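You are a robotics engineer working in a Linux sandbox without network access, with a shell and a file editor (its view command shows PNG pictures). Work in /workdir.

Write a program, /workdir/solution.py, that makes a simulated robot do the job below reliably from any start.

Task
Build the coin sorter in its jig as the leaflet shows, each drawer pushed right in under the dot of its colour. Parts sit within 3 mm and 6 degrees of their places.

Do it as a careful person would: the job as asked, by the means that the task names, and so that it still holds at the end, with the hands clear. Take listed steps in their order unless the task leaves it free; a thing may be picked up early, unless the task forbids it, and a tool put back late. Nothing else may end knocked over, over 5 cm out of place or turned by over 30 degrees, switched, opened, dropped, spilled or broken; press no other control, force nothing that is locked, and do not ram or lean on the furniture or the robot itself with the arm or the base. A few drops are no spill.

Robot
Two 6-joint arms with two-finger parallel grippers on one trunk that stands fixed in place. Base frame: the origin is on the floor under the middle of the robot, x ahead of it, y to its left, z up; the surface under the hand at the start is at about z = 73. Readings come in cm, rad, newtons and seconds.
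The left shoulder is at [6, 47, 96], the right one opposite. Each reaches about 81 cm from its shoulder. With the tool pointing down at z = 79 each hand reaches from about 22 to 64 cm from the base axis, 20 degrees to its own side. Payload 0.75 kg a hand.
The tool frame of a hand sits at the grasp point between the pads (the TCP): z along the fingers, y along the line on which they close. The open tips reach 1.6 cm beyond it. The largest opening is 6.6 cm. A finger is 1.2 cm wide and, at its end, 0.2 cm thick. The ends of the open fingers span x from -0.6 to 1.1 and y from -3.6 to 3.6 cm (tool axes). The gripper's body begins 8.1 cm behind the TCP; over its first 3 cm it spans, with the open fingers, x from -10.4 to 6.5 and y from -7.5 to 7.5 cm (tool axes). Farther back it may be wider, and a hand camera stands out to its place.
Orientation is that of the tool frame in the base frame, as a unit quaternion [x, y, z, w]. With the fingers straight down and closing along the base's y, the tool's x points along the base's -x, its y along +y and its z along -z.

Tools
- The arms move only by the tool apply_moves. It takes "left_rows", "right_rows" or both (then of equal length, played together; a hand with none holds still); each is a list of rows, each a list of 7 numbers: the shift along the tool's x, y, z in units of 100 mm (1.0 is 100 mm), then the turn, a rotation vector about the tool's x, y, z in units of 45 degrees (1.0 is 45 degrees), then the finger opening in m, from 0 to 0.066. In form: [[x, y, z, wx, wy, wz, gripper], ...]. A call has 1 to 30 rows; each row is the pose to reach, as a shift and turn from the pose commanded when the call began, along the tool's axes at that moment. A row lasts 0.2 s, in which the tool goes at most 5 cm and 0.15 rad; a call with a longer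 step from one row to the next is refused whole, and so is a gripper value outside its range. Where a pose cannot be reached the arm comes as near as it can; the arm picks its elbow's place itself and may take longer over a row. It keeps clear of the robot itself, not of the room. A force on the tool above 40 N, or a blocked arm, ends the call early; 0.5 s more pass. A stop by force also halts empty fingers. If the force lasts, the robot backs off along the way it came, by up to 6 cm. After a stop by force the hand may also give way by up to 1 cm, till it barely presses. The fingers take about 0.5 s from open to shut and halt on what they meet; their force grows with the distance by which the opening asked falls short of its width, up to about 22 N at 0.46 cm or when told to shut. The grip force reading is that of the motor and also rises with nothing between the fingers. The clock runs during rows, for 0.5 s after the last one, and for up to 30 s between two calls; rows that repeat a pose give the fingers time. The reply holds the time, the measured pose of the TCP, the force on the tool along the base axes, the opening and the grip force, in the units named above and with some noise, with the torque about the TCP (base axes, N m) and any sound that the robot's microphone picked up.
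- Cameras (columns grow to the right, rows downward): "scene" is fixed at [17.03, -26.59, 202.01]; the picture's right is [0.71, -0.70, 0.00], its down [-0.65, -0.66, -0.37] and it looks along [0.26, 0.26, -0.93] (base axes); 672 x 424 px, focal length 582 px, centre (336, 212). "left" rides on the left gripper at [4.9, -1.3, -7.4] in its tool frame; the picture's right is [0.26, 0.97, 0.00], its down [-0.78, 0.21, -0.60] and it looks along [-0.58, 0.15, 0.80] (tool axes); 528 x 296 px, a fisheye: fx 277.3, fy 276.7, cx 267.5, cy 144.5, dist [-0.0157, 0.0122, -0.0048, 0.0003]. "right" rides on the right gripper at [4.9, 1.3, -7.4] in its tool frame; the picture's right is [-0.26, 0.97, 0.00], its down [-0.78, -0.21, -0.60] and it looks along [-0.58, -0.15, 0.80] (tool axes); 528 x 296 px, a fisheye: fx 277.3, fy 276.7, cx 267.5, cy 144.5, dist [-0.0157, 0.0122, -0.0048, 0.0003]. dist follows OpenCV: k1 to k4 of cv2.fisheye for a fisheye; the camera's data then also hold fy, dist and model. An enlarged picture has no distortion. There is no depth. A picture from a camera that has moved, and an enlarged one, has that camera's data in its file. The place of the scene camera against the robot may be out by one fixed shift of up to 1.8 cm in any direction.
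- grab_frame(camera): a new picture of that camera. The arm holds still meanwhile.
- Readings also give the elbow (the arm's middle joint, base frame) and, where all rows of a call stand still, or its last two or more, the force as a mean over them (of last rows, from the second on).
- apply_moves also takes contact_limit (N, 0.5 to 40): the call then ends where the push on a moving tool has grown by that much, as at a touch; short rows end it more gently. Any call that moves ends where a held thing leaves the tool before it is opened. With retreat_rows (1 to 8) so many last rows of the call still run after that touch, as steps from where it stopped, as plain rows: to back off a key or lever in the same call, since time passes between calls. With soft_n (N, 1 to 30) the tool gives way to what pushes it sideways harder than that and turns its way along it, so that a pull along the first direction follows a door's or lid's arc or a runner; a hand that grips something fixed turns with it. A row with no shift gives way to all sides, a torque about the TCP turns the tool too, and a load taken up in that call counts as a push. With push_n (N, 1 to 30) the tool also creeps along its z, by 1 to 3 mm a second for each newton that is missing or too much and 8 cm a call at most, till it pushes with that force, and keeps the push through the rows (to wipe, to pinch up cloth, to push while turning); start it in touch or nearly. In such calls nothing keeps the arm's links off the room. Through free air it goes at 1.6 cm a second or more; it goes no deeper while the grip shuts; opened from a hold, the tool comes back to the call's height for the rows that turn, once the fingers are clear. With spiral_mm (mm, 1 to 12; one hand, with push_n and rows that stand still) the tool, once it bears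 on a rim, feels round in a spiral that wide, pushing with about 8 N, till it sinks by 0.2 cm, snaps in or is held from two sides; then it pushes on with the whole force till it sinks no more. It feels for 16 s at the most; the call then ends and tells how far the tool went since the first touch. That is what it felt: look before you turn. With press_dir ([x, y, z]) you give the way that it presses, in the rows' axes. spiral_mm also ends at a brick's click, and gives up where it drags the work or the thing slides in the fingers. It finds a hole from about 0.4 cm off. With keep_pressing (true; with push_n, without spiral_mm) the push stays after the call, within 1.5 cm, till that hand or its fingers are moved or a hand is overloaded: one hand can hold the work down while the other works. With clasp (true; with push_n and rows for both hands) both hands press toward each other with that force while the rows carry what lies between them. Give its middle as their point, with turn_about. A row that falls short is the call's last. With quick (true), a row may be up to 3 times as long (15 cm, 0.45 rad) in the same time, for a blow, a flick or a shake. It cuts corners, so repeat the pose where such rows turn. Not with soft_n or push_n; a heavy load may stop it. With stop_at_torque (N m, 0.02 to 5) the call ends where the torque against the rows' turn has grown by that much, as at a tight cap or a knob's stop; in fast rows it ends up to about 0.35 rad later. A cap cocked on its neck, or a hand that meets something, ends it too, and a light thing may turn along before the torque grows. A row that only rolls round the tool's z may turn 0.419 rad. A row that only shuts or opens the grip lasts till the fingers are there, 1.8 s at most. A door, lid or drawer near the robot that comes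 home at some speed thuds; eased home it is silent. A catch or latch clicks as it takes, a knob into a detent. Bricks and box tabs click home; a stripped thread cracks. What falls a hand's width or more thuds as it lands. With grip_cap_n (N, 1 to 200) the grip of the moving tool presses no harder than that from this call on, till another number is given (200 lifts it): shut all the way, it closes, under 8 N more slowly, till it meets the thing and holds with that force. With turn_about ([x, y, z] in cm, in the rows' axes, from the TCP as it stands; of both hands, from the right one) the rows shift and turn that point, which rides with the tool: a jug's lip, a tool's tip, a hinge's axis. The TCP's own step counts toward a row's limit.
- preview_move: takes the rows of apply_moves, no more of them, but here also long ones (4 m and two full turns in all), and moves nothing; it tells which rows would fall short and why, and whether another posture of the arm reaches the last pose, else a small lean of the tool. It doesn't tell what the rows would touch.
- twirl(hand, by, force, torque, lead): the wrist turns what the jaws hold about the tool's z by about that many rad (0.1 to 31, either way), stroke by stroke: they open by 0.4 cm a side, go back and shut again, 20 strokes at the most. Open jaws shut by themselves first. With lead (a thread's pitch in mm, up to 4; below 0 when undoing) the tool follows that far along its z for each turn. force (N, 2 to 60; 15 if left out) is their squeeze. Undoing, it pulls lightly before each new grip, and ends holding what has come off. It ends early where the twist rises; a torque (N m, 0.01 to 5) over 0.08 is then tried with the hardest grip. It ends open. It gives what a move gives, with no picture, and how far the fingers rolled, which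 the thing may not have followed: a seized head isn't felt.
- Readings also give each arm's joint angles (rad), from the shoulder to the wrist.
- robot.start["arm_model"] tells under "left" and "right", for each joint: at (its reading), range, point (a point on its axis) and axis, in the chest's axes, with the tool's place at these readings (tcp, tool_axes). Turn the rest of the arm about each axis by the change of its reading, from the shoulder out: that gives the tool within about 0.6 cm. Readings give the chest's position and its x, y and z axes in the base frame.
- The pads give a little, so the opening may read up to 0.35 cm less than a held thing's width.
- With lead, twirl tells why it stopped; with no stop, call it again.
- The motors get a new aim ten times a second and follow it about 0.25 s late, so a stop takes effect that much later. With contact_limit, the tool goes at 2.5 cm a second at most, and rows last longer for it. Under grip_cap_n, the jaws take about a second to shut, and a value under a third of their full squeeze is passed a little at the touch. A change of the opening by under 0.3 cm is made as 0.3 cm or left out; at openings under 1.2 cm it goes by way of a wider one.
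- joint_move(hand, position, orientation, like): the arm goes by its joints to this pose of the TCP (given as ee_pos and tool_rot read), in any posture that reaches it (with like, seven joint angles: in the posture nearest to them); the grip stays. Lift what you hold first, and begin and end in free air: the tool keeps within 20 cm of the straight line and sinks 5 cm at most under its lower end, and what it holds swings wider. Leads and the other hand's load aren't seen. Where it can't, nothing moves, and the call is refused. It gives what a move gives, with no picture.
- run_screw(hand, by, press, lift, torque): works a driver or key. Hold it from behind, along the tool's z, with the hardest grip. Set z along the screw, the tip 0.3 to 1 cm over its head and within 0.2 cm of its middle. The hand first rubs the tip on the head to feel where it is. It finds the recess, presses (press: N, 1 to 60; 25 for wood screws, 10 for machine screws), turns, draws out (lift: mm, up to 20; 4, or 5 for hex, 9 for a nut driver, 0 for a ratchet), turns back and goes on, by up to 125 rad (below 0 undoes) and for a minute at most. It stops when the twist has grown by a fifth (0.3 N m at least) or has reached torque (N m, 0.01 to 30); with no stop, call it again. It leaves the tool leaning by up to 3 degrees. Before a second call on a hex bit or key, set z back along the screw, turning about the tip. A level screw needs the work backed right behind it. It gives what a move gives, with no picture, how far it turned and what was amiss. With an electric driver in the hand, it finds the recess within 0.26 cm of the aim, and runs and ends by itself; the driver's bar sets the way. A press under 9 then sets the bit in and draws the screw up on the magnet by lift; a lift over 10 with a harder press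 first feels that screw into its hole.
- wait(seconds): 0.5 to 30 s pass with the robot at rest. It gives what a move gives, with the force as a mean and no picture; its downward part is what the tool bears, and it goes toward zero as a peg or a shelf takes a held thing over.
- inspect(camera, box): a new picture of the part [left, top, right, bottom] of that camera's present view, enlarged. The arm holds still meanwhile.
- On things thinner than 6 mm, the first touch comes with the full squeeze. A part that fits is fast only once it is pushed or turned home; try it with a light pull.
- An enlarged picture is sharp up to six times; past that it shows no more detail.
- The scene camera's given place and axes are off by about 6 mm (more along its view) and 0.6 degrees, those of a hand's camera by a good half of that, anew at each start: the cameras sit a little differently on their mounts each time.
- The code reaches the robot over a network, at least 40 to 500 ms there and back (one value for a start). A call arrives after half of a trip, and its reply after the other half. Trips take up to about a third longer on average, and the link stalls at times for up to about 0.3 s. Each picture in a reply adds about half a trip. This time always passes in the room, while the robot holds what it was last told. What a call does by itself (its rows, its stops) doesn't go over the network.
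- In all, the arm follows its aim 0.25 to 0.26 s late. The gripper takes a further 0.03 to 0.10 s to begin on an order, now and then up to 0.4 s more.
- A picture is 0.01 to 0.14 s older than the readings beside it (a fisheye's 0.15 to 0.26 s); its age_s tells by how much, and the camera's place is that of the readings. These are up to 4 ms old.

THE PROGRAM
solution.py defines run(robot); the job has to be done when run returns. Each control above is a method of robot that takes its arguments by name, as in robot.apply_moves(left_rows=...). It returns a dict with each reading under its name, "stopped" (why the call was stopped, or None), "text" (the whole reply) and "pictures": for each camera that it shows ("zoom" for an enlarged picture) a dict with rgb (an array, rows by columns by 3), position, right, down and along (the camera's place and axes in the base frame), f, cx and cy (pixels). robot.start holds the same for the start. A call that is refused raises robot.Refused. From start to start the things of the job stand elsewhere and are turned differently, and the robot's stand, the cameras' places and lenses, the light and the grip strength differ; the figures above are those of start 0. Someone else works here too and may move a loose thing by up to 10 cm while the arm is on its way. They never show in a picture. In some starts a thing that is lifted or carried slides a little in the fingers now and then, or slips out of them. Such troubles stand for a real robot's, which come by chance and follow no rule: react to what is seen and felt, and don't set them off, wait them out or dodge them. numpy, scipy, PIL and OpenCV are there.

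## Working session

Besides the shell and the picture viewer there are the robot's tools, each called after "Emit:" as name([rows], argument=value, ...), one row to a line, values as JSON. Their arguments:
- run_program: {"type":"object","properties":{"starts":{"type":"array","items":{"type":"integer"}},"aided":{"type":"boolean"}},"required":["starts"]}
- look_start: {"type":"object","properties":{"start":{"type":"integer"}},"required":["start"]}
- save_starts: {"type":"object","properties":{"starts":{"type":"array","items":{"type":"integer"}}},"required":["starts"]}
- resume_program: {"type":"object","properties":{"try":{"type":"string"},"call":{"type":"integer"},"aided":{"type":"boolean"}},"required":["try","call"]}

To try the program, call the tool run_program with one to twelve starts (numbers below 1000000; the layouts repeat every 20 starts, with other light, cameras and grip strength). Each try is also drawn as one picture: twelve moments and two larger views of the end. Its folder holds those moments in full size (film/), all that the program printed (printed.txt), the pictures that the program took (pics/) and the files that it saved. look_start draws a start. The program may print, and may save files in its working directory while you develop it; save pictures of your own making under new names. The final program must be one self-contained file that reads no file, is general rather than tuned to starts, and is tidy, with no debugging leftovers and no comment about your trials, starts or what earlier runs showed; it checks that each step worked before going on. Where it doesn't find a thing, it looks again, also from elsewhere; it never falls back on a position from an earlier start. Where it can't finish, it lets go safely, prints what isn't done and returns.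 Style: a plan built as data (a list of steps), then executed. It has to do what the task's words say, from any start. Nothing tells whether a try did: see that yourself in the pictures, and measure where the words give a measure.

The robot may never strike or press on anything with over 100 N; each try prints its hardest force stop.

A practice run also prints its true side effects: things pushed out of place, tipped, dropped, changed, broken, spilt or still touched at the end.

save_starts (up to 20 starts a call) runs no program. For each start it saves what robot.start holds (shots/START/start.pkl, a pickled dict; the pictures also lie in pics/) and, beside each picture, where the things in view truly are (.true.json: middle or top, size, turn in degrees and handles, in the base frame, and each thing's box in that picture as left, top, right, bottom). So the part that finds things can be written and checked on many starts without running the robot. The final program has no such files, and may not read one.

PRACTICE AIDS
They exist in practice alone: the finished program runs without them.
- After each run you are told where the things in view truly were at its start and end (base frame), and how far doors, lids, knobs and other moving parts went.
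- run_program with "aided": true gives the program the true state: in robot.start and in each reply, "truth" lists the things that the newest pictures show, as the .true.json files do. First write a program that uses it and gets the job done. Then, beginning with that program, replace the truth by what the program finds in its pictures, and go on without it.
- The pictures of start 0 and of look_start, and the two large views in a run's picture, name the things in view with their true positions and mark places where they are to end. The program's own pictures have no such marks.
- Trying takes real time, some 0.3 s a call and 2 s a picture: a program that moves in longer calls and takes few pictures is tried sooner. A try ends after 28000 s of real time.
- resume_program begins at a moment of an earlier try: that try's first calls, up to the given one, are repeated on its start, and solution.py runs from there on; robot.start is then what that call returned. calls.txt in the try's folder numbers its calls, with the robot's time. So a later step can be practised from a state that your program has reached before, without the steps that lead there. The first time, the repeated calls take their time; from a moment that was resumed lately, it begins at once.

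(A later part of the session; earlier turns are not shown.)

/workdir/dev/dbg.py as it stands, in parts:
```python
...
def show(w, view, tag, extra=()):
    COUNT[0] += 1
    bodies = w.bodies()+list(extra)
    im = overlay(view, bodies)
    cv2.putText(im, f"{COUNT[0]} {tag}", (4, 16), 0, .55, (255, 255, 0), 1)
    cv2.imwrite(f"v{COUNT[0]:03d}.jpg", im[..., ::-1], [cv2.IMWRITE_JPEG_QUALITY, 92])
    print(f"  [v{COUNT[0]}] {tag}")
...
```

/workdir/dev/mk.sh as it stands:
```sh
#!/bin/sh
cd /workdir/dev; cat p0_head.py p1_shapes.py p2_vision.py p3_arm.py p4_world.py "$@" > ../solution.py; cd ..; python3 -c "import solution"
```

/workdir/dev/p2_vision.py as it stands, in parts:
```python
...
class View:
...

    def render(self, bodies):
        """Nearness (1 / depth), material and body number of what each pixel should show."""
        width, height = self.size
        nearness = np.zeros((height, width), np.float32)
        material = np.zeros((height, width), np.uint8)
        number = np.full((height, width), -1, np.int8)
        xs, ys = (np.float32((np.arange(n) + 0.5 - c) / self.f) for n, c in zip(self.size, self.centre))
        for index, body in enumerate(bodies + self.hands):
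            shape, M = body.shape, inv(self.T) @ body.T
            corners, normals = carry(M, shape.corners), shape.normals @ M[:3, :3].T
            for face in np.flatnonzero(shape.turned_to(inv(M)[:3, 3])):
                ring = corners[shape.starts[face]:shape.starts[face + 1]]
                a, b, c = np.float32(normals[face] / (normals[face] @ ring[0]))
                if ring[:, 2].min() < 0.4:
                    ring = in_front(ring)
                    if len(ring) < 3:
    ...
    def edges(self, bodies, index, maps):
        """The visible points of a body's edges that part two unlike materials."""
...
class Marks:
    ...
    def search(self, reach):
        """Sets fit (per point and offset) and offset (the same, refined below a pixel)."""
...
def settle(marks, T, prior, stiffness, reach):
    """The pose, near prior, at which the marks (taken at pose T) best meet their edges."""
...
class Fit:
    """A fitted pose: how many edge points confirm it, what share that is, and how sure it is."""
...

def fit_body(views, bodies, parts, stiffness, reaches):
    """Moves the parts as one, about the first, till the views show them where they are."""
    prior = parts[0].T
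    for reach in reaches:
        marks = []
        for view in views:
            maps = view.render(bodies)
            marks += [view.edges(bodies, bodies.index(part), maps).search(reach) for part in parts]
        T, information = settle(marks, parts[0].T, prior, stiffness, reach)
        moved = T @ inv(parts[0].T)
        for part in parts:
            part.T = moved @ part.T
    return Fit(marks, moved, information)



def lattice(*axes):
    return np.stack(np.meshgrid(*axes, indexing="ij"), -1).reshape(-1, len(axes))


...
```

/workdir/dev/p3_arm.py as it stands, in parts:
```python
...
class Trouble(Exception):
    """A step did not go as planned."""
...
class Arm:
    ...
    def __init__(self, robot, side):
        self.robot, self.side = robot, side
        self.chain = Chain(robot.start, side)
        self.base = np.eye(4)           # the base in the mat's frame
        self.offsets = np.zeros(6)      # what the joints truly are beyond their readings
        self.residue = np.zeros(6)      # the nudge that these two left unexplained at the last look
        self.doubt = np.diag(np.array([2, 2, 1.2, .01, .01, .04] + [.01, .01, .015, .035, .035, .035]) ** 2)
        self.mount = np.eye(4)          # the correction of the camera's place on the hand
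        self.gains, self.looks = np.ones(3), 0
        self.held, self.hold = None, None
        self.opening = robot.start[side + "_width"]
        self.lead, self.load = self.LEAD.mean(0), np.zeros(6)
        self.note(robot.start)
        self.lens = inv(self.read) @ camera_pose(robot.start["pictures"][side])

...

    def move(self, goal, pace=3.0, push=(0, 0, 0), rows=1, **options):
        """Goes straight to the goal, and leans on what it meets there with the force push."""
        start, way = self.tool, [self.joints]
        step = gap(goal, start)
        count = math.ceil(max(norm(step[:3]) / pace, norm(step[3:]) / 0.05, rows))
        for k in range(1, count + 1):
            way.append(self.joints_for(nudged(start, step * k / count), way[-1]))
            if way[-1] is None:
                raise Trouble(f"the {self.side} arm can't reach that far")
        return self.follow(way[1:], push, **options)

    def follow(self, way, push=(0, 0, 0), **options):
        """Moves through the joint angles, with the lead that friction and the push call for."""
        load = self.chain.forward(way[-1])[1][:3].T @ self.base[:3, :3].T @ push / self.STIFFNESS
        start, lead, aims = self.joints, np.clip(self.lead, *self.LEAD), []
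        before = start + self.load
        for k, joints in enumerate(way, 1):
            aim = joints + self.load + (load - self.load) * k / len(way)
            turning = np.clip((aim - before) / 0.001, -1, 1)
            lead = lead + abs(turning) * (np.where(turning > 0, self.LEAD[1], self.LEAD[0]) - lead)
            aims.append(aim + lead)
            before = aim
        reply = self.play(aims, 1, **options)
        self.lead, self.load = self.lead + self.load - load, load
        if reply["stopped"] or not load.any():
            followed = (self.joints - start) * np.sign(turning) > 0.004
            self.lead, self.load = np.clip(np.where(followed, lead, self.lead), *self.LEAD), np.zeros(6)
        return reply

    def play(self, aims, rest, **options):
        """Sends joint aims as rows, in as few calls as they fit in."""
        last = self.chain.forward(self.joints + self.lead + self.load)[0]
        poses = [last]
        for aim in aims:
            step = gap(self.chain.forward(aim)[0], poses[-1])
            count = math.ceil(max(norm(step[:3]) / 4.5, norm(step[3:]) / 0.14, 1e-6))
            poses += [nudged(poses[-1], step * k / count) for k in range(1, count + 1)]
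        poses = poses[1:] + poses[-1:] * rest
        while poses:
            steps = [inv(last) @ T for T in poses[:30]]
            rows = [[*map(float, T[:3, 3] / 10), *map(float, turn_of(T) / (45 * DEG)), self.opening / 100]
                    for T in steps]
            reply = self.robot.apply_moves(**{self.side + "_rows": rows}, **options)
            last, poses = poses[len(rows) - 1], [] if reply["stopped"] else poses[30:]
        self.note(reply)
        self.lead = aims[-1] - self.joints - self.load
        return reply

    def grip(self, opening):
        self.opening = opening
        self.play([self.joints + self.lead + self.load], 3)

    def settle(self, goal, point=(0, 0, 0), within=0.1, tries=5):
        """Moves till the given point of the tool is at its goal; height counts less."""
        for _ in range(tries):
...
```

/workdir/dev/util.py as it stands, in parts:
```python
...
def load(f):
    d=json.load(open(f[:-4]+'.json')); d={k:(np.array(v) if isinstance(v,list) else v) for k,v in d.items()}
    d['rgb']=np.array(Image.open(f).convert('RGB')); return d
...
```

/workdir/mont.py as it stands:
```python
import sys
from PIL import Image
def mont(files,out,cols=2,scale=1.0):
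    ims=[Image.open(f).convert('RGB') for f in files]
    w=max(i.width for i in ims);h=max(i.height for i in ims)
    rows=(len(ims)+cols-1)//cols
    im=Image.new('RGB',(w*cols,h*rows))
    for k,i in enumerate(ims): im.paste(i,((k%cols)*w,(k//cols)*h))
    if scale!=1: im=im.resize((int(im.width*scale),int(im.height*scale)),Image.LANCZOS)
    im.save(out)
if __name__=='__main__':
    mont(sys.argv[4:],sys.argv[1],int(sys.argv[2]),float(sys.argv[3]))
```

Emit:
run_program(starts=[1,3,5,10,12,15])

```text
start 1: the program ran to its end; ended at 26 s after 13 calls; force stops 0; side effects: none; picture: runs/014_start1/film.png
truly, at the start (base frame, cm): sorter wall middle [52.0, 16.0, 78.9], turned -90.0 degrees; sorter wall middle [52.0, 20.2, 78.9], turned -90.0 degrees; sorter wall middle [52.0, 24.4, 78.9], turned -90.0 degrees; sorter wall middle [52.0, 28.6, 78.9], turned -90.0 degrees; coin chute middle [65.0, 18.5, 79.8], turned -90.0 degrees; white coin drawer middle [45.8, -26.5, 76.8], turned -90.0 degrees; yellow coin drawer middle [58.8, -22.0, 76.8], turned -90.0 degrees; red coin drawer middle [45.8, -17.5, 76.8], turned -90.0 degrees; sorter plinth middle [53.0, 0.0, 76.5], turned -90.0 degrees; sorter board middle [54.0, 0.0, 74.7], turned -90.0 degrees
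truly, at the end (base frame, cm): sorter wall middle [52.0, 16.0, 78.9], turned -90.0 degrees; sorter wall middle [52.0, 20.2, 78.9], turned -90.0 degrees; sorter wall middle [52.0, 24.4, 78.9], turned -90.0 degrees; sorter wall middle [52.0, 28.6, 78.9], turned -90.0 degrees; coin chute middle [65.0, 18.5, 79.8], turned -90.0 degrees; white coin drawer middle [45.8, -26.5, 76.8], turned -90.0 degrees; yellow coin drawer middle [58.8, -22.0, 76.8], turned -90.0 degrees; red coin drawer middle [45.8, -17.5, 76.8], turned -90.0 degrees
ed drawer 1.14 477 points, 67% 16408 0.87 [ -7.52 -17.5   -0.01] 0.0
    red drawer 0.94 219 points, 31% 13524 0.73 [ -7.69 -17.58  -0.  ] 174.4
    red drawer 0.82 87 points, 14% 5597 0.36 [ -6.61 -19.07  -0.  ] -103.6
True 25.307777643203735
    yellow drawer 2.08 331 points, 67% 6209 0.81 [  5.33 -22.05  -0.  ] 179.8
    yellow drawer 1.88 352 points, 74% 6714 0.87 [  5.39 -22.     0.01] 0.6
    yellow drawer 1.8 352 points, 72% 6816 0.88 [  5.4  -22.01  -0.  ] 0.6
    yellow drawer 1.7 295 points, 59% 6178 0.8 [  5.27 -22.03  -0.  ] 178.7
    yellow drawer 1.69 284 points, 57% 6669 0.86 [  5.33 -21.98  -0.  ] -1.5
True 40.52466869354248
    white drawer 1.64 248 points, 50% 10857 0.92 [ -7.48 -26.56   0.02] 179.7
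    white drawer 1.5 286 points, 53% 11853 0.96 [ -7.48 -26.54   0.01] -0.2
    white drawer 1.37 56 points, 12% 5964 0.53 [ -7.08 -27.97  -0.  ] -116.5
    white drawer 1.36 98 points, 22% 5179 0.55 [ -6.1  -28.01   0.03] 89.4
    white drawer 1.35 53 points, 12% 5576 0.55 [ -6.97 -28.     0.  ] -86.6
True 54.59379172325134
    wall 2.72 113 points, 57% 7701 0.9 [-1.97 16.02  0.01] 0.1
    wall 2.72 111 points, 58% 7696 0.9 [-1.97 16.02  0.01] -179.8
    wall 2.56 75 points, 43% 5920 0.95 [-1.97 20.24  0.01] -179.9
    wall 2.52 76 points, 45% 5908 0.95 [-2.   20.23 -0.  ] -0.1
    wall 2.19 75 points, 56% 3669 0.95 [-1.99 24.46  0.  ] 179.9
True 70.40398406982422
    wall 2.24 71 points, 54% 3985 0.93 [-1.98 20.24 -0.  ] -180.0
    wall 2.2 74 points, 56% 3959 0.93 [-2.   20.23 -0.  ] -0.1
    wall 2.17 76 points, 58% 3600 0.95 [-1.99 24.46  0.  ] 179.9
    wall 2.09 79 points, 60% 3604 0.95 [-2.   24.46 -0.  ] -0.1
    wall 1.93 88 points, 64% 3345 0.89 [-2.03 28.61 -0.01] -179.7
True 85.17915678024292
    wall 1.93 88 points, 64% 3345 0.89 [-2.03 28.61 -0.01] -179.7
    wall 1.91 90 points, 64% 3333 0.89 [-2.04 28.61 -0.01] 0.3
    wall 1.87 76 points, 70% 2801 0.94 [-1.99 24.46 -0.  ] 179.9
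    wall 1.87 76 points, 70% 2799 0.93 [-2.   24.46 -0.  ] -0.1
    wall 1.71 82 points, 61% 3326 0.89 [-2.04 28.6  -0.01] 0.6
True 98.80420875549316
    wall 1.76 75 points, 77% 2377 0.79 [-2.   24.46 -0.  ] 179.9
    wall 1.7 77 points, 81% 2373 0.79 [-2.   24.46 -0.  ] -0.1
    wall 1.58 37 points, 29% 326 0.16 [16.94 12.22  0.  ] -140.1
    wall 1.56 75 points, 82% 2375 0.79 [-1.99 24.46 -0.  ] -0.2
    wall 1.49 37 points, 28% 338 0.16 [16.92 11.97  0.  ] 43.1
True 111.17784476280212
  [v3] overview
  [v4] overview
  [v5] overview
  [v6] overview

start 3: the program ran to its end; ended at 30 s after 13 calls; force stops 0; side effects: none; picture: runs/014_start3/film.png
truly, at the start (base frame, cm): sorter wall middle [52.0, 11.0, 78.9], turned -90.0 degrees; sorter wall middle [52.0, 15.2, 78.9], turned -90.0 degrees; sorter wall middle [52.0, 19.4, 78.9], turned -90.0 degrees; sorter wall middle [52.0, 23.6, 78.9], turned -90.0 degrees; coin chute middle [65.0, 13.5, 79.8], turned -90.0 degrees; white coin drawer middle [45.9, -31.5, 76.8], turned -90.0 degrees; yellow coin drawer middle [58.9, -27.0, 76.8], turned -90.0 degrees; red coin drawer middle [45.9, -22.5, 76.8], turned -90.0 degrees; sorter plinth middle [53.0, -5.0, 76.5], turned -90.0 degrees; sorter board middle [54.0, -5.0, 74.7], turned -90.0 degrees
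truly, at the end (base frame, cm): sorter wall middle [52.0, 11.0, 78.9], turned -90.0 degrees; sorter wall middle [52.0, 15.2, 78.9], turned -90.0 degrees; sorter wall middle [52.0, 19.4, 78.9], turned -90.0 degrees; sorter wall middle [52.0, 23.6, 78.9], turned -90.0 degrees; coin chute middle [65.0, 13.5, 79.8], turned -90.0 degrees; white coin drawer middle [45.9, -31.5, 76.8], turned -90.0 degrees; yellow coin drawer middle [58.9, -27.0, 76.8], turned -90.0 degrees; red coin drawer middle [45.9, -22.5, 76.8], turned -90.0 degrees
7824 0.48 [11.04 18.51 -0.02] -180.0
True 13.775407552719116
    red drawer 0.78 337 points, 60% 10881 0.81 [ -7.51 -17.48   0.01] 179.9
    red drawer 0.72 400 points, 70% 11987 0.85 [ -7.51 -17.48   0.  ] -0.0
True 22.881043434143066
    yellow drawer 1.88 316 points, 70% 5771 0.83 [  5.37 -22.02  -0.  ] 179.6
    yellow drawer 1.65 325 points, 73% 6007 0.86 [  5.43 -22.     0.01] -0.2
    yellow drawer 1.56 299 points, 67% 5635 0.81 [  5.34 -22.01   0.  ] 178.8
    yellow drawer 1.54 311 points, 71% 6014 0.86 [  5.43 -22.    -0.  ] 0.1
    yellow drawer 1.44 274 points, 63% 5907 0.85 [  5.43 -21.98  -0.  ] -0.6
True 38.060176372528076
    white drawer 1.73 248 points, 48% 10547 0.95 [ -7.5  -26.55   0.02] 179.7
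    white drawer 1.63 297 points, 56% 11385 0.98 [ -7.5  -26.54   0.02] -0.2
    white drawer 1.38 47 points, 10% 4872 0.49 [ -6.72 -28.28  -0.  ] -111.7
    white drawer 1.36 103 points, 24% 4938 0.55 [ -6.11 -28.01   0.02] 89.5
    white drawer 1.34 98 points, 20% 5978 0.54 [ -8.27 -27.99   0.02] 89.8
True 52.28982186317444
    wall 2.68 140 points, 75% 7168 0.9 [-1.97 16.01  0.  ] -179.9
    wall 2.63 143 points, 76% 7164 0.9 [-1.97 16.01 -0.  ] 0.0
    wall 2.38 96 points, 63% 4605 0.95 [-1.94 20.24  0.  ] -179.9
    wall 2.33 92 points, 59% 4624 0.95 [-1.95 20.23  0.  ] -0.0
    wall 1.95 109 points, 76% 3691 0.91 [-2.05 28.56 -0.01] -179.8
True 66.60235452651978
    wall 2.07 91 points, 72% 3048 0.92 [-1.95 20.23  0.  ] -0.0
    wall 2.07 97 points, 78% 3060 0.92 [-1.94 20.25  0.  ] -179.9
    wall 1.98 78 points, 63% 3089 0.91 [-1.97 24.47  0.  ] 180.0
    wall 1.97 77 points, 61% 3090 0.91 [-1.97 24.47  0.  ] 0.0
    wall 1.95 109 points, 76% 3691 0.91 [-2.05 28.56 -0.01] -179.8
True 82.58755707740784
    wall 2.07 91 points, 72% 3048 0.92 [-1.95 20.23  0.  ] -0.0
    wall 2.07 97 points, 78% 3060 0.92 [-1.94 20.25  0.  ] -179.9
    wall 1.9 79 points, 77% 2711 0.81 [-1.97 24.47  0.  ] -180.0
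    wall 1.87 82 points, 79% 2731 0.8 [-1.97 24.47  0.  ] 0.0
    wall 1.65 38 points, 39% 2025 0.68 [-0.2 24.5 -0. ] 3.9
True 99.57137417793274
    wall 1.84 79 points, 85% 2607 0.81 [-1.97 24.47  0.01] -180.0
    wall 1.78 79 points, 83% 2627 0.8 [-1.97 24.47  0.  ] -0.0
    wall 1.76 79 points, 84% 2627 0.8 [-1.97 24.47  0.01] -180.0
    wall 1.52 41 points, 50% 1663 0.64 [-0.23 24.52 -0.  ] 3.2
    wall 1.48 44 points, 54% 1907 0.71 [-0.9  24.43 -0.  ] -176.7
True 112.57165241241455
  [v3] overview
  [v4] overview
  [v5] overview
  [v6] overview

start 5: the program ran to its end; ended at 28 s after 13 calls; force stops 0; side effects: none; picture: runs/014_start5/film.png
truly, at the start (base frame, cm): sorter wall middle [52.0, 11.0, 78.9], turned -90.0 degrees; sorter wall middle [52.0, 15.2, 78.9], turned -90.0 degrees; sorter wall middle [52.0, 19.4, 78.9], turned -90.0 degrees; sorter wall middle [52.0, 23.6, 78.9], turned -90.0 degrees; coin chute middle [65.0, 13.5, 79.8], turned -90.0 degrees; white coin drawer middle [45.8, -31.5, 76.8], turned -90.0 degrees; yellow coin drawer middle [58.8, -27.0, 76.8], turned -90.0 degrees; red coin drawer middle [45.8, -22.5, 76.8], turned -90.0 degrees; sorter plinth middle [53.0, -5.0, 76.5], turned -90.0 degrees; sorter board middle [54.0, -5.0, 74.7], turned -90.0 degrees; sorter leaflet middle [81.0, -9.0, 86.3], turned -89.0 degrees
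truly, at the end (base frame, cm): sorter wall middle [52.0, 11.0, 78.9], turned -90.0 degrees; sorter wall middle [52.0, 15.2, 78.9], turned -90.0 degrees; sorter wall middle [52.0, 19.4, 78.9], turned -90.0 degrees; sorter wall middle [52.0, 23.6, 78.9], turned -90.0 degrees; coin chute middle [65.0, 13.5, 79.8], turned -90.0 degrees; white coin drawer middle [45.8, -31.5, 76.8], turned -90.0 degrees; yellow coin drawer middle [58.8, -27.0, 76.8], turned -90.0 degrees; red coin drawer middle [45.8, -22.5, 76.8], turned -90.0 degrees
awer 1.16 409 points, 58% 14335 0.82 [ -7.52 -17.51  -0.  ] 179.9
    red drawer 1.0 448 points, 66% 15594 0.87 [ -7.52 -17.51  -0.01] -0.0
    red drawer 0.75 291 points, 43% 14328 0.81 [ -7.57 -17.47   0.01] 179.0
True 26.737439155578613
    yellow drawer 2.0 336 points, 68% 6070 0.78 [  5.32 -22.04  -0.  ] 179.8
    yellow drawer 1.77 342 points, 70% 6607 0.85 [  5.39 -22.03   0.  ] -0.0
    yellow drawer 1.6 310 points, 65% 6011 0.78 [  5.28 -22.05  -0.  ] 178.9
    yellow drawer 1.57 310 points, 62% 6414 0.82 [  5.34 -21.98   0.  ] -1.0
    yellow drawer 1.46 316 points, 61% 6069 0.78 [  5.28 -21.98   0.01] -179.1
True 39.25519013404846
    white drawer 1.65 255 points, 48% 10586 0.94 [ -7.48 -26.57   0.02] 179.8
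    white drawer 1.57 302 points, 58% 11415 0.97 [ -7.47 -26.56   0.01] -0.2
    white drawer 1.37 42 points, 9% 5450 0.5 [ -7.35 -28.28   0.  ] -118.2
    white drawer 1.34 101 points, 23% 4965 0.54 [ -6.08 -28.03   0.02] 89.3
    white drawer 1.32 80 points, 18% 4791 0.52 [ -6.05 -28.02   0.01] -90.3
True 54.72981786727905
    wall 2.44 121 points, 71% 6356 0.86 [-1.98 16.    0.02] -179.8
    wall 2.39 119 points, 70% 6356 0.86 [-1.98 16.01  0.02] 0.2
    wall 2.13 62 points, 46% 2831 0.83 [-2.12 20.05  0.  ] -177.4
    wall 2.02 66 points, 47% 2854 0.84 [-2.06 20.06  0.  ] 2.7
    wall 1.94 93 points, 69% 3547 0.89 [-2.04 28.58 -0.01] 179.9
True 69.14628028869629
    wall 1.96 77 points, 60% 2999 0.93 [-1.98 24.47 -0.  ] 179.7
    wall 1.95 79 points, 60% 2998 0.93 [-1.99 24.47 -0.  ] -0.3
    wall 1.94 93 points, 69% 3547 0.89 [-2.04 28.58 -0.01] 179.9
    wall 1.91 97 points, 71% 3546 0.89 [-2.04 28.58 -0.01] 0.0
    wall 1.91 64 points, 59% 2046 0.78 [-2.12 20.06  0.  ] -177.4
True 82.6464855670929
    wall 1.91 64 points, 59% 2046 0.78 [-2.12 20.06  0.  ] -177.4
    wall 1.9 69 points, 57% 2249 0.88 [-2.   20.22  0.  ] 0.3
    wall 1.86 76 points, 70% 2522 0.78 [-1.98 24.47 -0.  ] 179.7
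    wall 1.8 76 points, 70% 2537 0.79 [-1.98 24.47 -0.  ] -0.2
    wall 1.69 61 points, 54% 2032 0.78 [-2.12 20.05  0.  ] 2.5
True 94.92109680175781
    wall 1.87 64 points, 63% 1933 0.74 [-2.15 20.06  0.  ] -177.5
    wall 1.85 69 points, 65% 2119 0.83 [-2.   20.21  0.  ] 0.2
    wall 1.66 63 points, 62% 1950 0.74 [-2.1  20.05  0.  ] 2.6
    wall 1.63 63 points, 61% 1935 0.74 [-2.02 20.05 -0.  ] -177.2
    wall 1.24 27 points, 19% 87 0.04 [17.51 10.13  0.  ] -152.2
True 102.62085747718811
  [v3] overview
  [v4] overview
  [v5] overview
  [v6] overview

start 10: the program ran to its end; ended at 30 s after 13 calls; force stops 0; side effects: none; picture: runs/014_start10/film.png
truly, at the start (base frame, cm): sorter wall middle [52.0, 16.0, 78.9], turned -90.0 degrees; sorter wall middle [52.0, 20.2, 78.9], turned -90.0 degrees; sorter wall middle [52.0, 24.4, 78.9], turned -90.0 degrees; sorter wall middle [52.0, 28.6, 78.9], turned -90.0 degrees; coin chute middle [65.0, 18.5, 79.8], turned -90.0 degrees; white coin drawer middle [45.8, -26.5, 76.8], turned -90.0 degrees; yellow coin drawer middle [58.8, -22.0, 76.8], turned -90.0 degrees; red coin drawer middle [45.8, -17.5, 76.8], turned -90.0 degrees; sorter plinth middle [53.0, 0.0, 76.5], turned -90.0 degrees; sorter board middle [54.0, 0.0, 74.7], turned -90.0 degrees
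truly, at the end (base frame, cm): sorter wall middle [52.0, 16.0, 78.9], turned -90.0 degrees; sorter wall middle [52.0, 20.2, 78.9], turned -90.0 degrees; sorter wall middle [52.0, 24.4, 78.9], turned -90.0 degrees; sorter wall middle [52.0, 28.6, 78.9], turned -90.0 degrees; coin chute middle [65.0, 18.5, 79.8], turned -90.0 degrees; white coin drawer middle [45.8, -26.5, 76.8], turned -90.0 degrees; yellow coin drawer middle [58.8, -22.0, 76.8], turned -90.0 degrees; red coin drawer middle [45.8, -17.5, 76.8], turned -90.0 degrees
drawer 0.82 412 points, 59% 17989 0.87 [ -7.51 -17.48  -0.  ] 0.2
    red drawer 0.81 315 points, 47% 16568 0.82 [ -7.51 -17.47  -0.01] -179.8
    red drawer 0.54 56 points, 9% 4055 0.25 [ -6.11 -19.94  -0.01] -91.8
True 25.54319667816162
    yellow drawer 1.93 333 points, 66% 6957 0.81 [  5.36 -21.94  -0.05] -179.8
    yellow drawer 1.73 363 points, 70% 7480 0.86 [  5.41 -21.93  -0.04] 1.0
    yellow drawer 1.63 355 points, 73% 7494 0.86 [  5.41 -21.95  -0.05] 0.6
    yellow drawer 1.53 291 points, 59% 6827 0.78 [  5.31 -21.96  -0.03] 177.9
    yellow drawer 1.44 271 points, 53% 7339 0.84 [  5.35 -21.85  -0.04] -1.0
True 37.08188796043396
    white drawer 1.66 284 points, 50% 12511 0.94 [ -7.49 -26.58   0.  ] 179.7
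    white drawer 1.54 345 points, 59% 13595 0.98 [ -7.49 -26.58   0.01] -0.2
    white drawer 1.32 50 points, 10% 6089 0.47 [ -7.33 -28.44   0.  ] -115.8
    white drawer 1.31 110 points, 22% 5688 0.53 [ -6.12 -28.03   0.01] 89.2
    white drawer 1.29 94 points, 20% 5446 0.51 [ -6.1  -28.04   0.01] -90.6
True 49.52773451805115
    wall 2.13 102 points, 68% 4094 0.83 [-1.95 16.01  0.01] -179.8
    wall 2.06 103 points, 67% 4094 0.83 [-1.95 16.01  0.01] 0.2
    wall 1.98 74 points, 60% 3301 0.96 [-1.98 24.45 -0.  ] 179.8
    wall 1.97 73 points, 55% 3301 0.96 [-1.97 24.45 -0.  ] -0.2
    wall 1.93 98 points, 68% 3654 0.89 [-1.99 28.56 -0.01] 179.9
True 65.37397646903992
    wall 1.98 74 points, 60% 3301 0.96 [-1.98 24.45 -0.  ] 179.8
    wall 1.97 73 points, 55% 3301 0.96 [-1.97 24.45 -0.  ] -0.2
    wall 1.93 98 points, 68% 3654 0.89 [-1.99 28.56 -0.01] 179.9
    wall 1.9 88 points, 60% 3674 0.9 [-1.97 28.6  -0.  ] 0.1
    wall 1.88 61 points, 54% 2425 0.91 [-1.98 20.18  0.  ] -179.0
True 81.25987243652344
    wall 1.88 61 points, 54% 2425 0.91 [-1.98 20.18  0.  ] -179.0
    wall 1.87 63 points, 57% 2456 0.92 [-1.99 20.19 -0.  ] 0.7
    wall 1.82 74 points, 76% 2614 0.76 [-1.97 24.45 -0.  ] 179.8
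    wall 1.77 73 points, 74% 2619 0.76 [-1.97 24.45 -0.  ] -0.1
    wall 1.66 65 points, 54% 2466 0.92 [-1.97 20.19  0.  ] 0.8
True 98.9434404373169
    wall 1.79 68 points, 70% 2109 0.79 [-1.96 20.21 -0.  ] -179.8
    wall 1.74 63 points, 66% 2117 0.79 [-1.99 20.19 -0.  ] 0.7
    wall 1.54 65 points, 67% 2118 0.79 [-1.97 20.19  0.  ] 0.8
    wall 1.51 66 points, 65% 2071 0.76 [-2.01 20.13  0.  ] -178.2
    wall 1.12 27 points, 19% -98 -0.04 [16.97 12.19 -0.  ] 47.9
True 112.06494736671448
  [v3] overview
  [v4] overview
  [v5] overview
  [v6] overview

start 12: the program ran to its end; ended at 32 s after 13 calls; force stops 0; side effects: none; picture: runs/014_start12/film.png
truly, at the start (base frame, cm): sorter wall middle [52.0, 16.0, 78.9], turned -90.0 degrees; sorter wall middle [52.0, 20.2, 78.9], turned -90.0 degrees; sorter wall middle [52.0, 24.4, 78.9], turned -90.0 degrees; sorter wall middle [52.0, 28.6, 78.9], turned -90.0 degrees; coin chute middle [65.0, 18.5, 79.8], turned -90.0 degrees; white coin drawer middle [45.9, -26.5, 76.8], turned -90.0 degrees; yellow coin drawer middle [58.9, -22.0, 76.8], turned -90.0 degrees; red coin drawer middle [45.9, -17.5, 76.8], turned -90.0 degrees; sorter plinth middle [53.0, 0.0, 76.5], turned -90.0 degrees; sorter board middle [54.0, 0.0, 74.7], turned -90.0 degrees
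truly, at the end (base frame, cm): sorter wall middle [52.0, 16.0, 78.9], turned -90.0 degrees; sorter wall middle [52.0, 20.2, 78.9], turned -90.0 degrees; sorter wall middle [52.0, 24.4, 78.9], turned -90.0 degrees; sorter wall middle [52.0, 28.6, 78.9], turned -90.0 degrees; coin chute middle [65.0, 18.5, 79.8], turned -90.0 degrees; white coin drawer middle [45.9, -26.5, 76.8], turned -90.0 degrees; yellow coin drawer middle [58.9, -22.0, 76.8], turned -90.0 degrees; red coin drawer middle [45.9, -17.5, 76.8], turned -90.0 degrees
er 0.99 449 points, 66% 15616 0.88 [ -7.51 -17.49   0.  ] -0.0
    red drawer 0.84 246 points, 37% 14106 0.8 [ -7.64 -17.48  -0.  ] 178.8
    red drawer 0.71 71 points, 11% 4891 0.31 [ -7.14 -19.07  -0.  ] -114.2
True 24.753864526748657
    yellow drawer 2.09 327 points, 66% 6435 0.8 [  5.34 -22.05   0.01] 179.6
    yellow drawer 1.9 342 points, 70% 6984 0.87 [  5.43 -22.03   0.02] 0.2
    yellow drawer 1.73 315 points, 66% 6461 0.81 [  5.33 -22.05   0.  ] 179.2
    yellow drawer 1.72 314 points, 64% 6938 0.86 [  5.39 -22.01   0.  ] -0.4
    yellow drawer 1.6 286 points, 55% 6151 0.77 [  5.29 -22.05   0.01] -176.0
True 37.701375007629395
    white drawer 1.58 243 points, 48% 10511 0.91 [ -7.48 -26.57   0.03] 179.7
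    white drawer 1.46 289 points, 56% 11407 0.94 [ -7.48 -26.56   0.02] -0.2
    white drawer 1.34 46 points, 11% 5543 0.51 [ -7.1  -28.18  -0.  ] -116.3
    white drawer 1.31 101 points, 23% 4886 0.53 [ -6.07 -28.03   0.02] 89.6
    white drawer 1.31 78 points, 18% 4693 0.51 [ -6.05 -28.02   0.01] -90.2
True 50.02549767494202
    wall 2.61 126 points, 66% 8014 0.89 [-1.98 16.    0.02] -179.7
    wall 2.56 128 points, 65% 8014 0.89 [-1.98 16.01  0.02] 0.2
    wall 2.34 69 points, 44% 5027 0.89 [-1.95 20.07  0.  ] -177.2
    wall 2.3 63 points, 41% 5023 0.89 [-1.97 20.06 -0.  ] 2.6
    wall 1.95 100 points, 71% 4135 0.91 [-2.03 28.59 -0.01] 179.8
True 66.57326078414917
    wall 2.06 66 points, 54% 3468 0.85 [-1.97 20.06 -0.  ] 2.6
    wall 2.05 65 points, 53% 3476 0.85 [-1.95 20.07 -0.  ] -177.1
    wall 1.98 74 points, 59% 3605 0.94 [-1.99 24.46 -0.  ] 179.8
    wall 1.97 71 points, 58% 3605 0.94 [-1.99 24.46 -0.  ] -0.2
    wall 1.95 100 points, 71% 4135 0.91 [-2.03 28.59 -0.01] 179.8
True 82.80496573448181
    wall 2.06 66 points, 54% 3468 0.85 [-1.97 20.06 -0.  ] 2.6
    wall 2.05 65 points, 53% 3476 0.85 [-1.95 20.07 -0.  ] -177.1
    wall 1.85 73 points, 72% 2919 0.76 [-1.99 24.46 -0.  ] 179.8
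    wall 1.8 71 points, 71% 2919 0.76 [-1.99 24.46 -0.  ] -0.2
    wall 1.79 67 points, 55% 3477 0.85 [-1.94 20.07 -0.  ] 2.8
True 100.53512024879456
    wall 1.98 68 points, 64% 3246 0.79 [-1.95 20.06  0.  ] -177.2
    wall 1.98 64 points, 60% 3250 0.8 [-1.96 20.06 -0.  ] 2.7
    wall 1.72 72 points, 68% 3237 0.79 [-1.95 20.06  0.  ] 2.8
    wall 1.65 70 points, 65% 3249 0.79 [-1.94 20.07  0.  ] -177.2
    wall 1.4 23 points, 23% 513 0.31 [17.55 16.23  0.  ] -133.1
True 113.8399670124054
  [v3] overview
  [v4] overview
  [v5] overview
  [v6] overview

start 15: the program ran to its end; ended at 28 s after 13 calls; force stops 0; side effects: none; picture: runs/014_start15/film.png
truly, at the start (base frame, cm): sorter wall middle [52.0, 6.0, 78.9], turned -90.0 degrees; sorter wall middle [52.0, 10.2, 78.9], turned -90.0 degrees; sorter wall middle [52.0, 14.4, 78.9], turned -90.0 degrees; sorter wall middle [52.0, 18.6, 78.9], turned -90.0 degrees; coin chute middle [65.0, 8.5, 79.8], turned -90.0 degrees; white coin drawer middle [45.9, -36.5, 76.8], turned -90.0 degrees; yellow coin drawer middle [58.9, -32.0, 76.8], turned -90.0 degrees; red coin drawer middle [45.9, -27.5, 76.8], turned -90.0 degrees; sorter plinth middle [53.0, -10.0, 76.5], turned -90.0 degrees; sorter board middle [54.0, -10.0, 74.7], turned -90.0 degrees
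truly, at the end (base frame, cm): sorter wall middle [52.0, 6.0, 78.9], turned -90.0 degrees; sorter wall middle [52.0, 10.2, 78.9], turned -90.0 degrees; sorter wall middle [52.0, 14.4, 78.9], turned -90.0 degrees; sorter wall middle [52.0, 18.6, 78.9], turned -90.0 degrees; coin chute middle [65.0, 8.5, 79.8], turned -90.0 degrees; white coin drawer middle [45.9, -36.5, 76.8], turned -90.0 degrees; yellow coin drawer middle [58.9, -32.0, 76.8], turned -90.0 degrees; red coin drawer middle [45.9, -27.5, 76.8], turned -90.0 degrees
oints, 66% 12085 0.8 [11.02 18.51 -0.01] 0.3
True 19.036725997924805
    red drawer 1.02 344 points, 57% 10743 0.81 [ -7.52 -17.49   0.  ] 180.0
    red drawer 0.84 412 points, 68% 11960 0.86 [ -7.52 -17.49   0.  ] -0.0
True 27.553095817565918
    yellow drawer 1.98 336 points, 73% 5277 0.81 [  5.32 -22.03   0.01] 179.4
    yellow drawer 1.76 306 points, 73% 5557 0.85 [  5.39 -22.     0.02] 0.5
    yellow drawer 1.7 305 points, 70% 5588 0.86 [  5.4  -22.     0.01] 0.4
    yellow drawer 1.68 293 points, 66% 5186 0.8 [  5.29 -22.04   0.01] 178.9
    yellow drawer 1.58 283 points, 63% 5482 0.84 [  5.34 -21.98   0.01] -0.5
True 40.73109555244446
    white drawer 1.67 207 points, 43% 9573 0.93 [ -7.48 -26.55   0.01] 179.8
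    white drawer 1.56 257 points, 53% 10367 0.96 [ -7.48 -26.54   0.01] -0.1
    white drawer 1.37 45 points, 10% 4926 0.49 [ -7.25 -28.2   -0.  ] -121.0
    white drawer 1.34 85 points, 21% 4467 0.53 [ -6.09 -27.99   0.02] 89.5
    white drawer 1.31 31 points, 8% 5000 0.55 [ -6.99 -28.38   0.  ] -56.3
True 55.72370648384094
    wall 2.7 123 points, 69% 7046 0.89 [-1.97 16.03 -0.  ] 180.0
    wall 2.69 124 points, 69% 7046 0.89 [-1.97 16.03  0.  ] 0.0
    wall 2.5 81 points, 58% 4916 0.95 [-1.96 20.26 -0.  ] -179.7
    wall 2.43 85 points, 59% 4939 0.95 [-1.97 20.25  0.  ] 0.1
    wall 2.01 75 points, 66% 2670 0.9 [-1.95 24.49  0.  ] 180.0
True 70.32049345970154
    wall 2.18 82 points, 72% 3081 0.93 [-1.97 20.26 -0.  ] -179.7
    wall 2.14 84 points, 73% 3100 0.93 [-1.96 20.25  0.  ] 0.1
    wall 2.01 75 points, 66% 2660 0.9 [-1.95 24.49  0.  ] 180.0
    wall 1.97 81 points, 69% 2677 0.9 [-1.96 24.49  0.  ] -0.1
    wall 1.93 82 points, 68% 3000 0.86 [-2.03 28.63 -0.01] -179.8
True 83.83614540100098
    wall 1.94 78 points, 72% 2393 0.89 [-1.94 24.49  0.  ] 180.0
    wall 1.93 82 points, 68% 3000 0.86 [-2.03 28.63 -0.01] -179.8
    wall 1.91 86 points, 71% 2999 0.86 [-2.03 28.63 -0.01] 0.4
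    wall 1.91 79 points, 72% 2392 0.89 [-1.95 24.49  0.  ] -0.1
    wall 1.76 49 points, 51% 1769 0.76 [-0.63 24.54  0.  ] -178.3
True 96.27649140357971
    wall 1.9 74 points, 78% 2253 0.84 [-1.95 24.49  0.01] 180.0
    wall 1.86 77 points, 78% 2254 0.84 [-1.95 24.49  0.  ] -0.1
    wall 1.75 45 points, 51% 1655 0.72 [-0.54 24.54  0.  ] -178.2
    wall 1.73 46 points, 52% 1659 0.73 [-0.45 24.56  0.  ] 1.6
    wall 1.67 34 points, 29% 487 0.26 [17.05 13.89 -0.  ] -134.5
True 103.06190276145935
  [v3] overview
  [v4] overview
  [v5] overview
  [v6] overview
```

```bash
cd /workdir; for r in runs/014_*; do echo $r; grep "^overview\|^calib\|^locate\|!!" $r/printed.txt | cut -c1-150; done; ls runs/014_start1; python3 mont.py /tmp/m.png 3 1.0 runs/014_start12/v00{1,3,4,2,5,6}.jpg
```

```text
runs/014_start1
locate 1.6489308
overview left 1.48 [ 0.38 -0.53  0.  ] [ 0.   0.  -2.8] 510 points, 73% 257 points, 100% [0.95 0.95 1.03] 173.3
overview left 1.2 [-0.38  0.38  0.  ] [0.  0.  0.6] 458 points, 69% 253 points, 99% [0.97 0.97 1.05] 174.6
calibrate left 112 points, 75% [0.09 0.15 0.01]
overview right 1.5 [ 0.22 -1.12  0.  ] [ 0.  0. -2.] 507 points, 74% 317 points, 97% [0.92 0.95 1.02] 173.2
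overview right 1.22 [ 0.22 -0.15  0.  ] [ 0.  0. -0.] 494 points, 79% 176 points, 96% [0.9  0.93 1.  ] 172.7
calibrate right 122 points, 82% [0.14 0.1  0.15]
runs/014_start10
locate 1.5599654
overview left 1.35 [-1.65  7.5   0.  ] [ 0.   0.  -7.2] 519 points, 69% 274 points, 98% [0.99 1.01 1.07] 173.3
overview left 1.17 [-0.97  0.38  0.  ] [0.  0.  0.8] 437 points, 63% 255 points, 97% [0.95 0.96 1.02] 175.9
calibrate left 108 points, 73% [-0.03 -0.03 -0.01]
overview right 1.44 [-0.22  5.92  0.  ] [ 0.   0.  -5.6] 532 points, 71% 234 points, 100% [1.06 1.04 1.14] 171.1
overview right 1.24 [ 0.68 -0.3   0.  ] [0.  0.  0.2] 480 points, 74% 198 points, 98% [1.04 1.02 1.12] 174.1
calibrate right 96 points, 62% [ 0.   -0.52 -0.1 ]
runs/014_start12
locate 1.6526458
overview left 1.32 [-1.5 -1.5  0. ] [0. 0. 2.] 536 points, 78% 329 points, 100% [1.14 1.04 1.02] 173.3
overview left 1.23 [0.38 0.15 0.  ] [ 0.   0.  -0.2] 506 points, 76% 264 points, 100% [1.19 1.08 1.06] 173.3
calibrate left 108 points, 72% [ 0.11 -0.12  0.1 ]
overview right 1.37 [-0.15  1.5   0.  ] [ 0.   0.  -0.4] 513 points, 73% 301 points, 99% [1.32 1.19 1.18] 169.9
overview right 1.22 [ 0.38 -0.15  0.  ] [ 0.  0. -0.] 505 points, 79% 190 points, 98% [1.33 1.2  1.2 ] 174.5
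calibrate right 124 points, 82% [0.09 0.08 0.04]
runs/014_start15
locate 1.7123473
overview left 1.5 [2.02 1.88 0.  ] [ 0.   0.  -0.4] 536 points, 75% 274 points, 98% [0.99 0.92 0.91] 170.7
overview left 1.24 [-0.15  0.38  0.  ] [0.  0.  0.8] 465 points, 69% 246 points, 99% [0.93 0.86 0.85] 172.6
calibrate left 128 points, 88% [ 0.2  -0.25  0.18]
overview right 1.48 [ 1.5  -0.53  0.  ] [0.  0.  3.6] 493 points, 72% 287 points, 99% [0.9  0.87 0.9 ] 171.3
overview right 1.2 [-0.38 -0.53  0.  ] [ 0.   0.  -0.8] 495 points, 78% 188 points, 98% [0.95 0.93 0.96] 175.1
calibrate right 76 points, 49% [-0.2   0.03 -0.13]
runs/014_start3
locate 1.6611462
overview left 1.38 [-1.5  1.5  0. ] [0.  0.  0.4] 554 points, 75% 311 points, 100% [1.02 1.04 1.13] 170.0
overview left 1.23 [0.   0.38 0.  ] [0.  0.  0.2] 486 points, 71% 257 points, 100% [1.01 1.02 1.11] 174.0
calibrate left 115 points, 73% [-0.42  0.39 -0.35]
overview right 1.4 [ 0.38 -1.5   0.  ] [0. 0. 1.] 514 points, 68% 291 points, 99% [0.9  0.93 1.02] 171.7
overview right 1.21 [ 0.   -0.38  0.  ] [ 0.  0. -0.] 462 points, 72% 189 points, 98% [0.9  0.96 1.04] 175.0
calibrate right 114 points, 73% [ 0.01 -0.43 -0.09]
runs/014_start5
locate 0.675888
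overview left 1.33 [-0.53  3.    0.  ] [ 0.   0.  -2.8] 560 points, 79% 302 points, 100% [0.82 0.8  0.84] 172.6
overview left 1.22 [-0.15  0.38  0.  ] [0.  0.  1.8] 505 points, 74% 261 points, 100% [0.82 0.79 0.83] 174.6
calibrate left 101 points, 69% [0.27 0.23 0.13]
overview right 1.45 [0.15 1.88 0.  ] [ 0.  0. -0.] 544 points, 77% 277 points, 100% [0.89 0.87 0.93] 172.1
overview right 1.21 [ 0.   -0.15  0.  ] [ 0.   0.  -1.4] 530 points, 84% 192 points, 97% [0.88 0.87 0.92] 173.6
calibrate right 82 points, 55% [ 0.12 -0.1   0.07]
calls.txt
film
film.png
pics
printed.txt
solution.py
v001.jpg
v002.jpg
v003.jpg
v004.jpg
v005.jpg
v006.jpg
```

View /tmp/m.png

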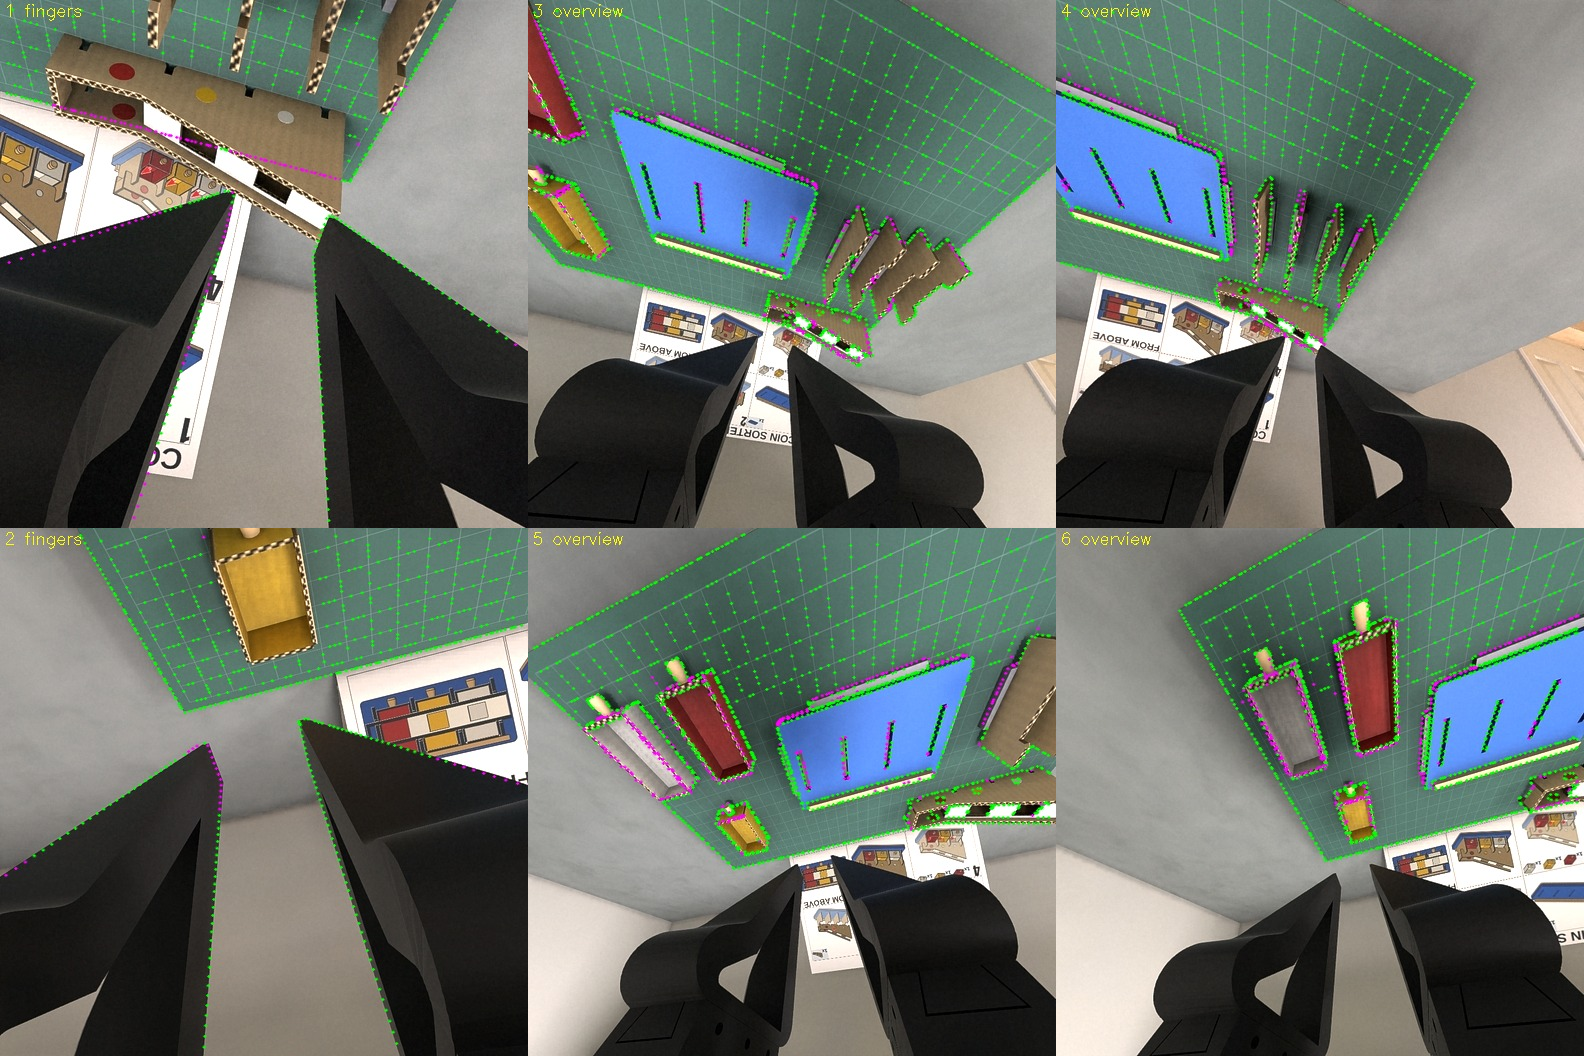

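```bash
cd /workdir/dev; python3 - <<'E'
s=open('p2_vision.py').read()
s=s.replace('''    def render(self, bodies):
        """Nearness (1 / depth), material and body number of what each pixel should show."""
        width, height = self.size
        nearness = np.zeros((height, width), np.float32)
        material = np.zeros((height, width), np.uint8)
        number = np.full((height, width), -1, np.int8)
''','''    def render(self, bodies, under=None):
        """Nearness (1 / depth), material and body number of what each pixel should show.

        The bodies are drawn with the hands, or into the maps of an earlier rendering."""
        number = np.full(self.size[::-1], -1, np.int8)
        if under is None:
            under, bodies = (np.zeros(number.shape, np.float32), np.zeros(number.shape, np.uint8)), bodies + self.hands
        nearness, material = under[0].copy(), under[1].copy()
''')
s=s.replace("for index, body in enumerate(bodies + self.hands):","for index, body in enumerate(bodies):")
a=s.index("def fit_body("); b=s.index("def lattice(")
s=s[:a]+'''def fit_body(views, backdrops, parts, stiffness, reaches):
    """Moves the parts as one, about the first, till the views show them where they are."""
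    prior = parts[0].T
    for reach in reaches:
        marks = []
        for view, backdrop in zip(views, backdrops):
            maps = view.render(parts, backdrop)
            marks += [view.edges(parts, k, maps).search(reach) for k in range(len(parts))]
        T, information = settle(marks, parts[0].T, prior, stiffness, reach)
        moved = T @ inv(parts[0].T)
        for part in parts:
            part.T = moved @ part.T
    return Fit(marks, moved, information)


'''+s[b:]
open('p2_vision.py','w').write(s)

s=open('p3_arm.py').read()
s=s.replace("        self.held, self.hold = None, None\n","        self.held, self.hold, self.held_width = None, None, 0.0\n")
s=s.replace('''        self.lead = aims[-1] - self.joints - self.load
        return reply
''','''        self.lead = aims[-1] - self.joints - self.load
        if reply["stopped"]:
            self.lead, self.load = self.LEAD.mean(0), np.zeros(6)
        if self.held and self.width < self.held_width / 2:
            part, self.held, self.held.T = self.held, None, None
            raise Trouble(f"the {part.name} slipped out of the fingers")
        if reply["stopped"]:
            raise Trouble(f"the {self.side} arm was stopped: {reply['stopped']}")
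''')
s=s.replace('''            part, self.held, self.held.T = self.held, None, None
''','''            part, self.held = self.held, None
            part.T = None
''')
s=s.replace('''        reply = self.play(aims, 1, **options)
        self.lead, self.load = self.lead + self.load - load, load
        if reply["stopped"] or not load.any():
            followed = (self.joints - start) * np.sign(turning) > 0.004
            self.lead, self.load = np.clip(np.where(followed, lead, self.lead), *self.LEAD), np.zeros(6)
        return reply
''','''        self.play(aims, 1)
        self.lead, self.load = self.lead + self.load - load, load
        if not load.any():
            followed = (self.joints - start) * np.sign(turning) > 0.004
            self.lead = np.clip(np.where(followed, lead, self.lead), *self.LEAD)
''')
s=s.replace(", rows=1, **options):",", rows=1):").replace("return self.follow(way[1:], push, **options)","self.follow(way[1:], push)")
s=s.replace("def follow(self, way, push=(0, 0, 0), **options):","def follow(self, way, push=(0, 0, 0)):").replace("def play(self, aims, rest, **options):","def play(self, aims, rest):").replace('"_rows": rows}, **options)','"_rows": rows})')
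open('p3_arm.py','w').write(s)
E
sed -n '/def follow/,$p' p3_arm.py
```

```text
    def follow(self, way, push=(0, 0, 0)):
        """Moves through the joint angles, with the lead that friction and the push call for."""
        load = self.chain.forward(way[-1])[1][:3].T @ self.base[:3, :3].T @ push / self.STIFFNESS
        start, lead, aims = self.joints, np.clip(self.lead, *self.LEAD), []
        before = start + self.load
        for k, joints in enumerate(way, 1):
            aim = joints + self.load + (load - self.load) * k / len(way)
            turning = np.clip((aim - before) / 0.001, -1, 1)
            lead = lead + abs(turning) * (np.where(turning > 0, self.LEAD[1], self.LEAD[0]) - lead)
            aims.append(aim + lead)
            before = aim
        self.play(aims, 1)
        self.lead, self.load = self.lead + self.load - load, load
        if not load.any():
            followed = (self.joints - start) * np.sign(turning) > 0.004
            self.lead = np.clip(np.where(followed, lead, self.lead), *self.LEAD)

    def play(self, aims, rest):
        """Sends joint aims as rows, in as few calls as they fit in."""
        last = self.chain.forward(self.joints + self.lead + self.load)[0]
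        poses = [last]
        for aim in aims:
            step = gap(self.chain.forward(aim)[0], poses[-1])
            count = math.ceil(max(norm(step[:3]) / 4.5, norm(step[3:]) / 0.14, 1e-6))
            poses += [nudged(poses[-1], step * k / count) for k in range(1, count + 1)]
        poses = poses[1:] + poses[-1:] * rest
        while poses:
            steps = [inv(last) @ T for T in poses[:30]]
            rows = [[*map(float, T[:3, 3] / 10), *map(float, turn_of(T) / (45 * DEG)), self.opening / 100]
                    for T in steps]
            reply = self.robot.apply_moves(**{self.side + "_rows": rows})
            last, poses = poses[len(rows) - 1], [] if reply["stopped"] else poses[30:]
        self.note(reply)
        self.lead = aims[-1] - self.joints - self.load
        if reply["stopped"]:
            self.lead, self.load = self.LEAD.mean(0), np.zeros(6)
        if self.held and self.width < self.held_width / 2:
            part, self.held = self.held, None
            part.T = None
            raise Trouble(f"the {part.name} slipped out of the fingers")
        if reply["stopped"]:
            raise Trouble(f"the {self.side} arm was stopped: {reply['stopped']}")

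    def grip(self, opening):
        self.opening = opening
        self.play([self.joints + self.lead + self.load], 3)

    def settle(self, goal, point=(0, 0, 0), within=0.1, tries=5):
        """Moves till the given point of the tool is at its goal; height counts less."""
        for _ in range(tries):
            miss = carry(goal, point) - carry(self.tool, point)
            if norm(miss * (1, 1, 0.3)) < within and norm(gap(goal, self.tool)[3:]) < 0.5 * DEG:
                return
            self.move(goal, pace=1.5)
```

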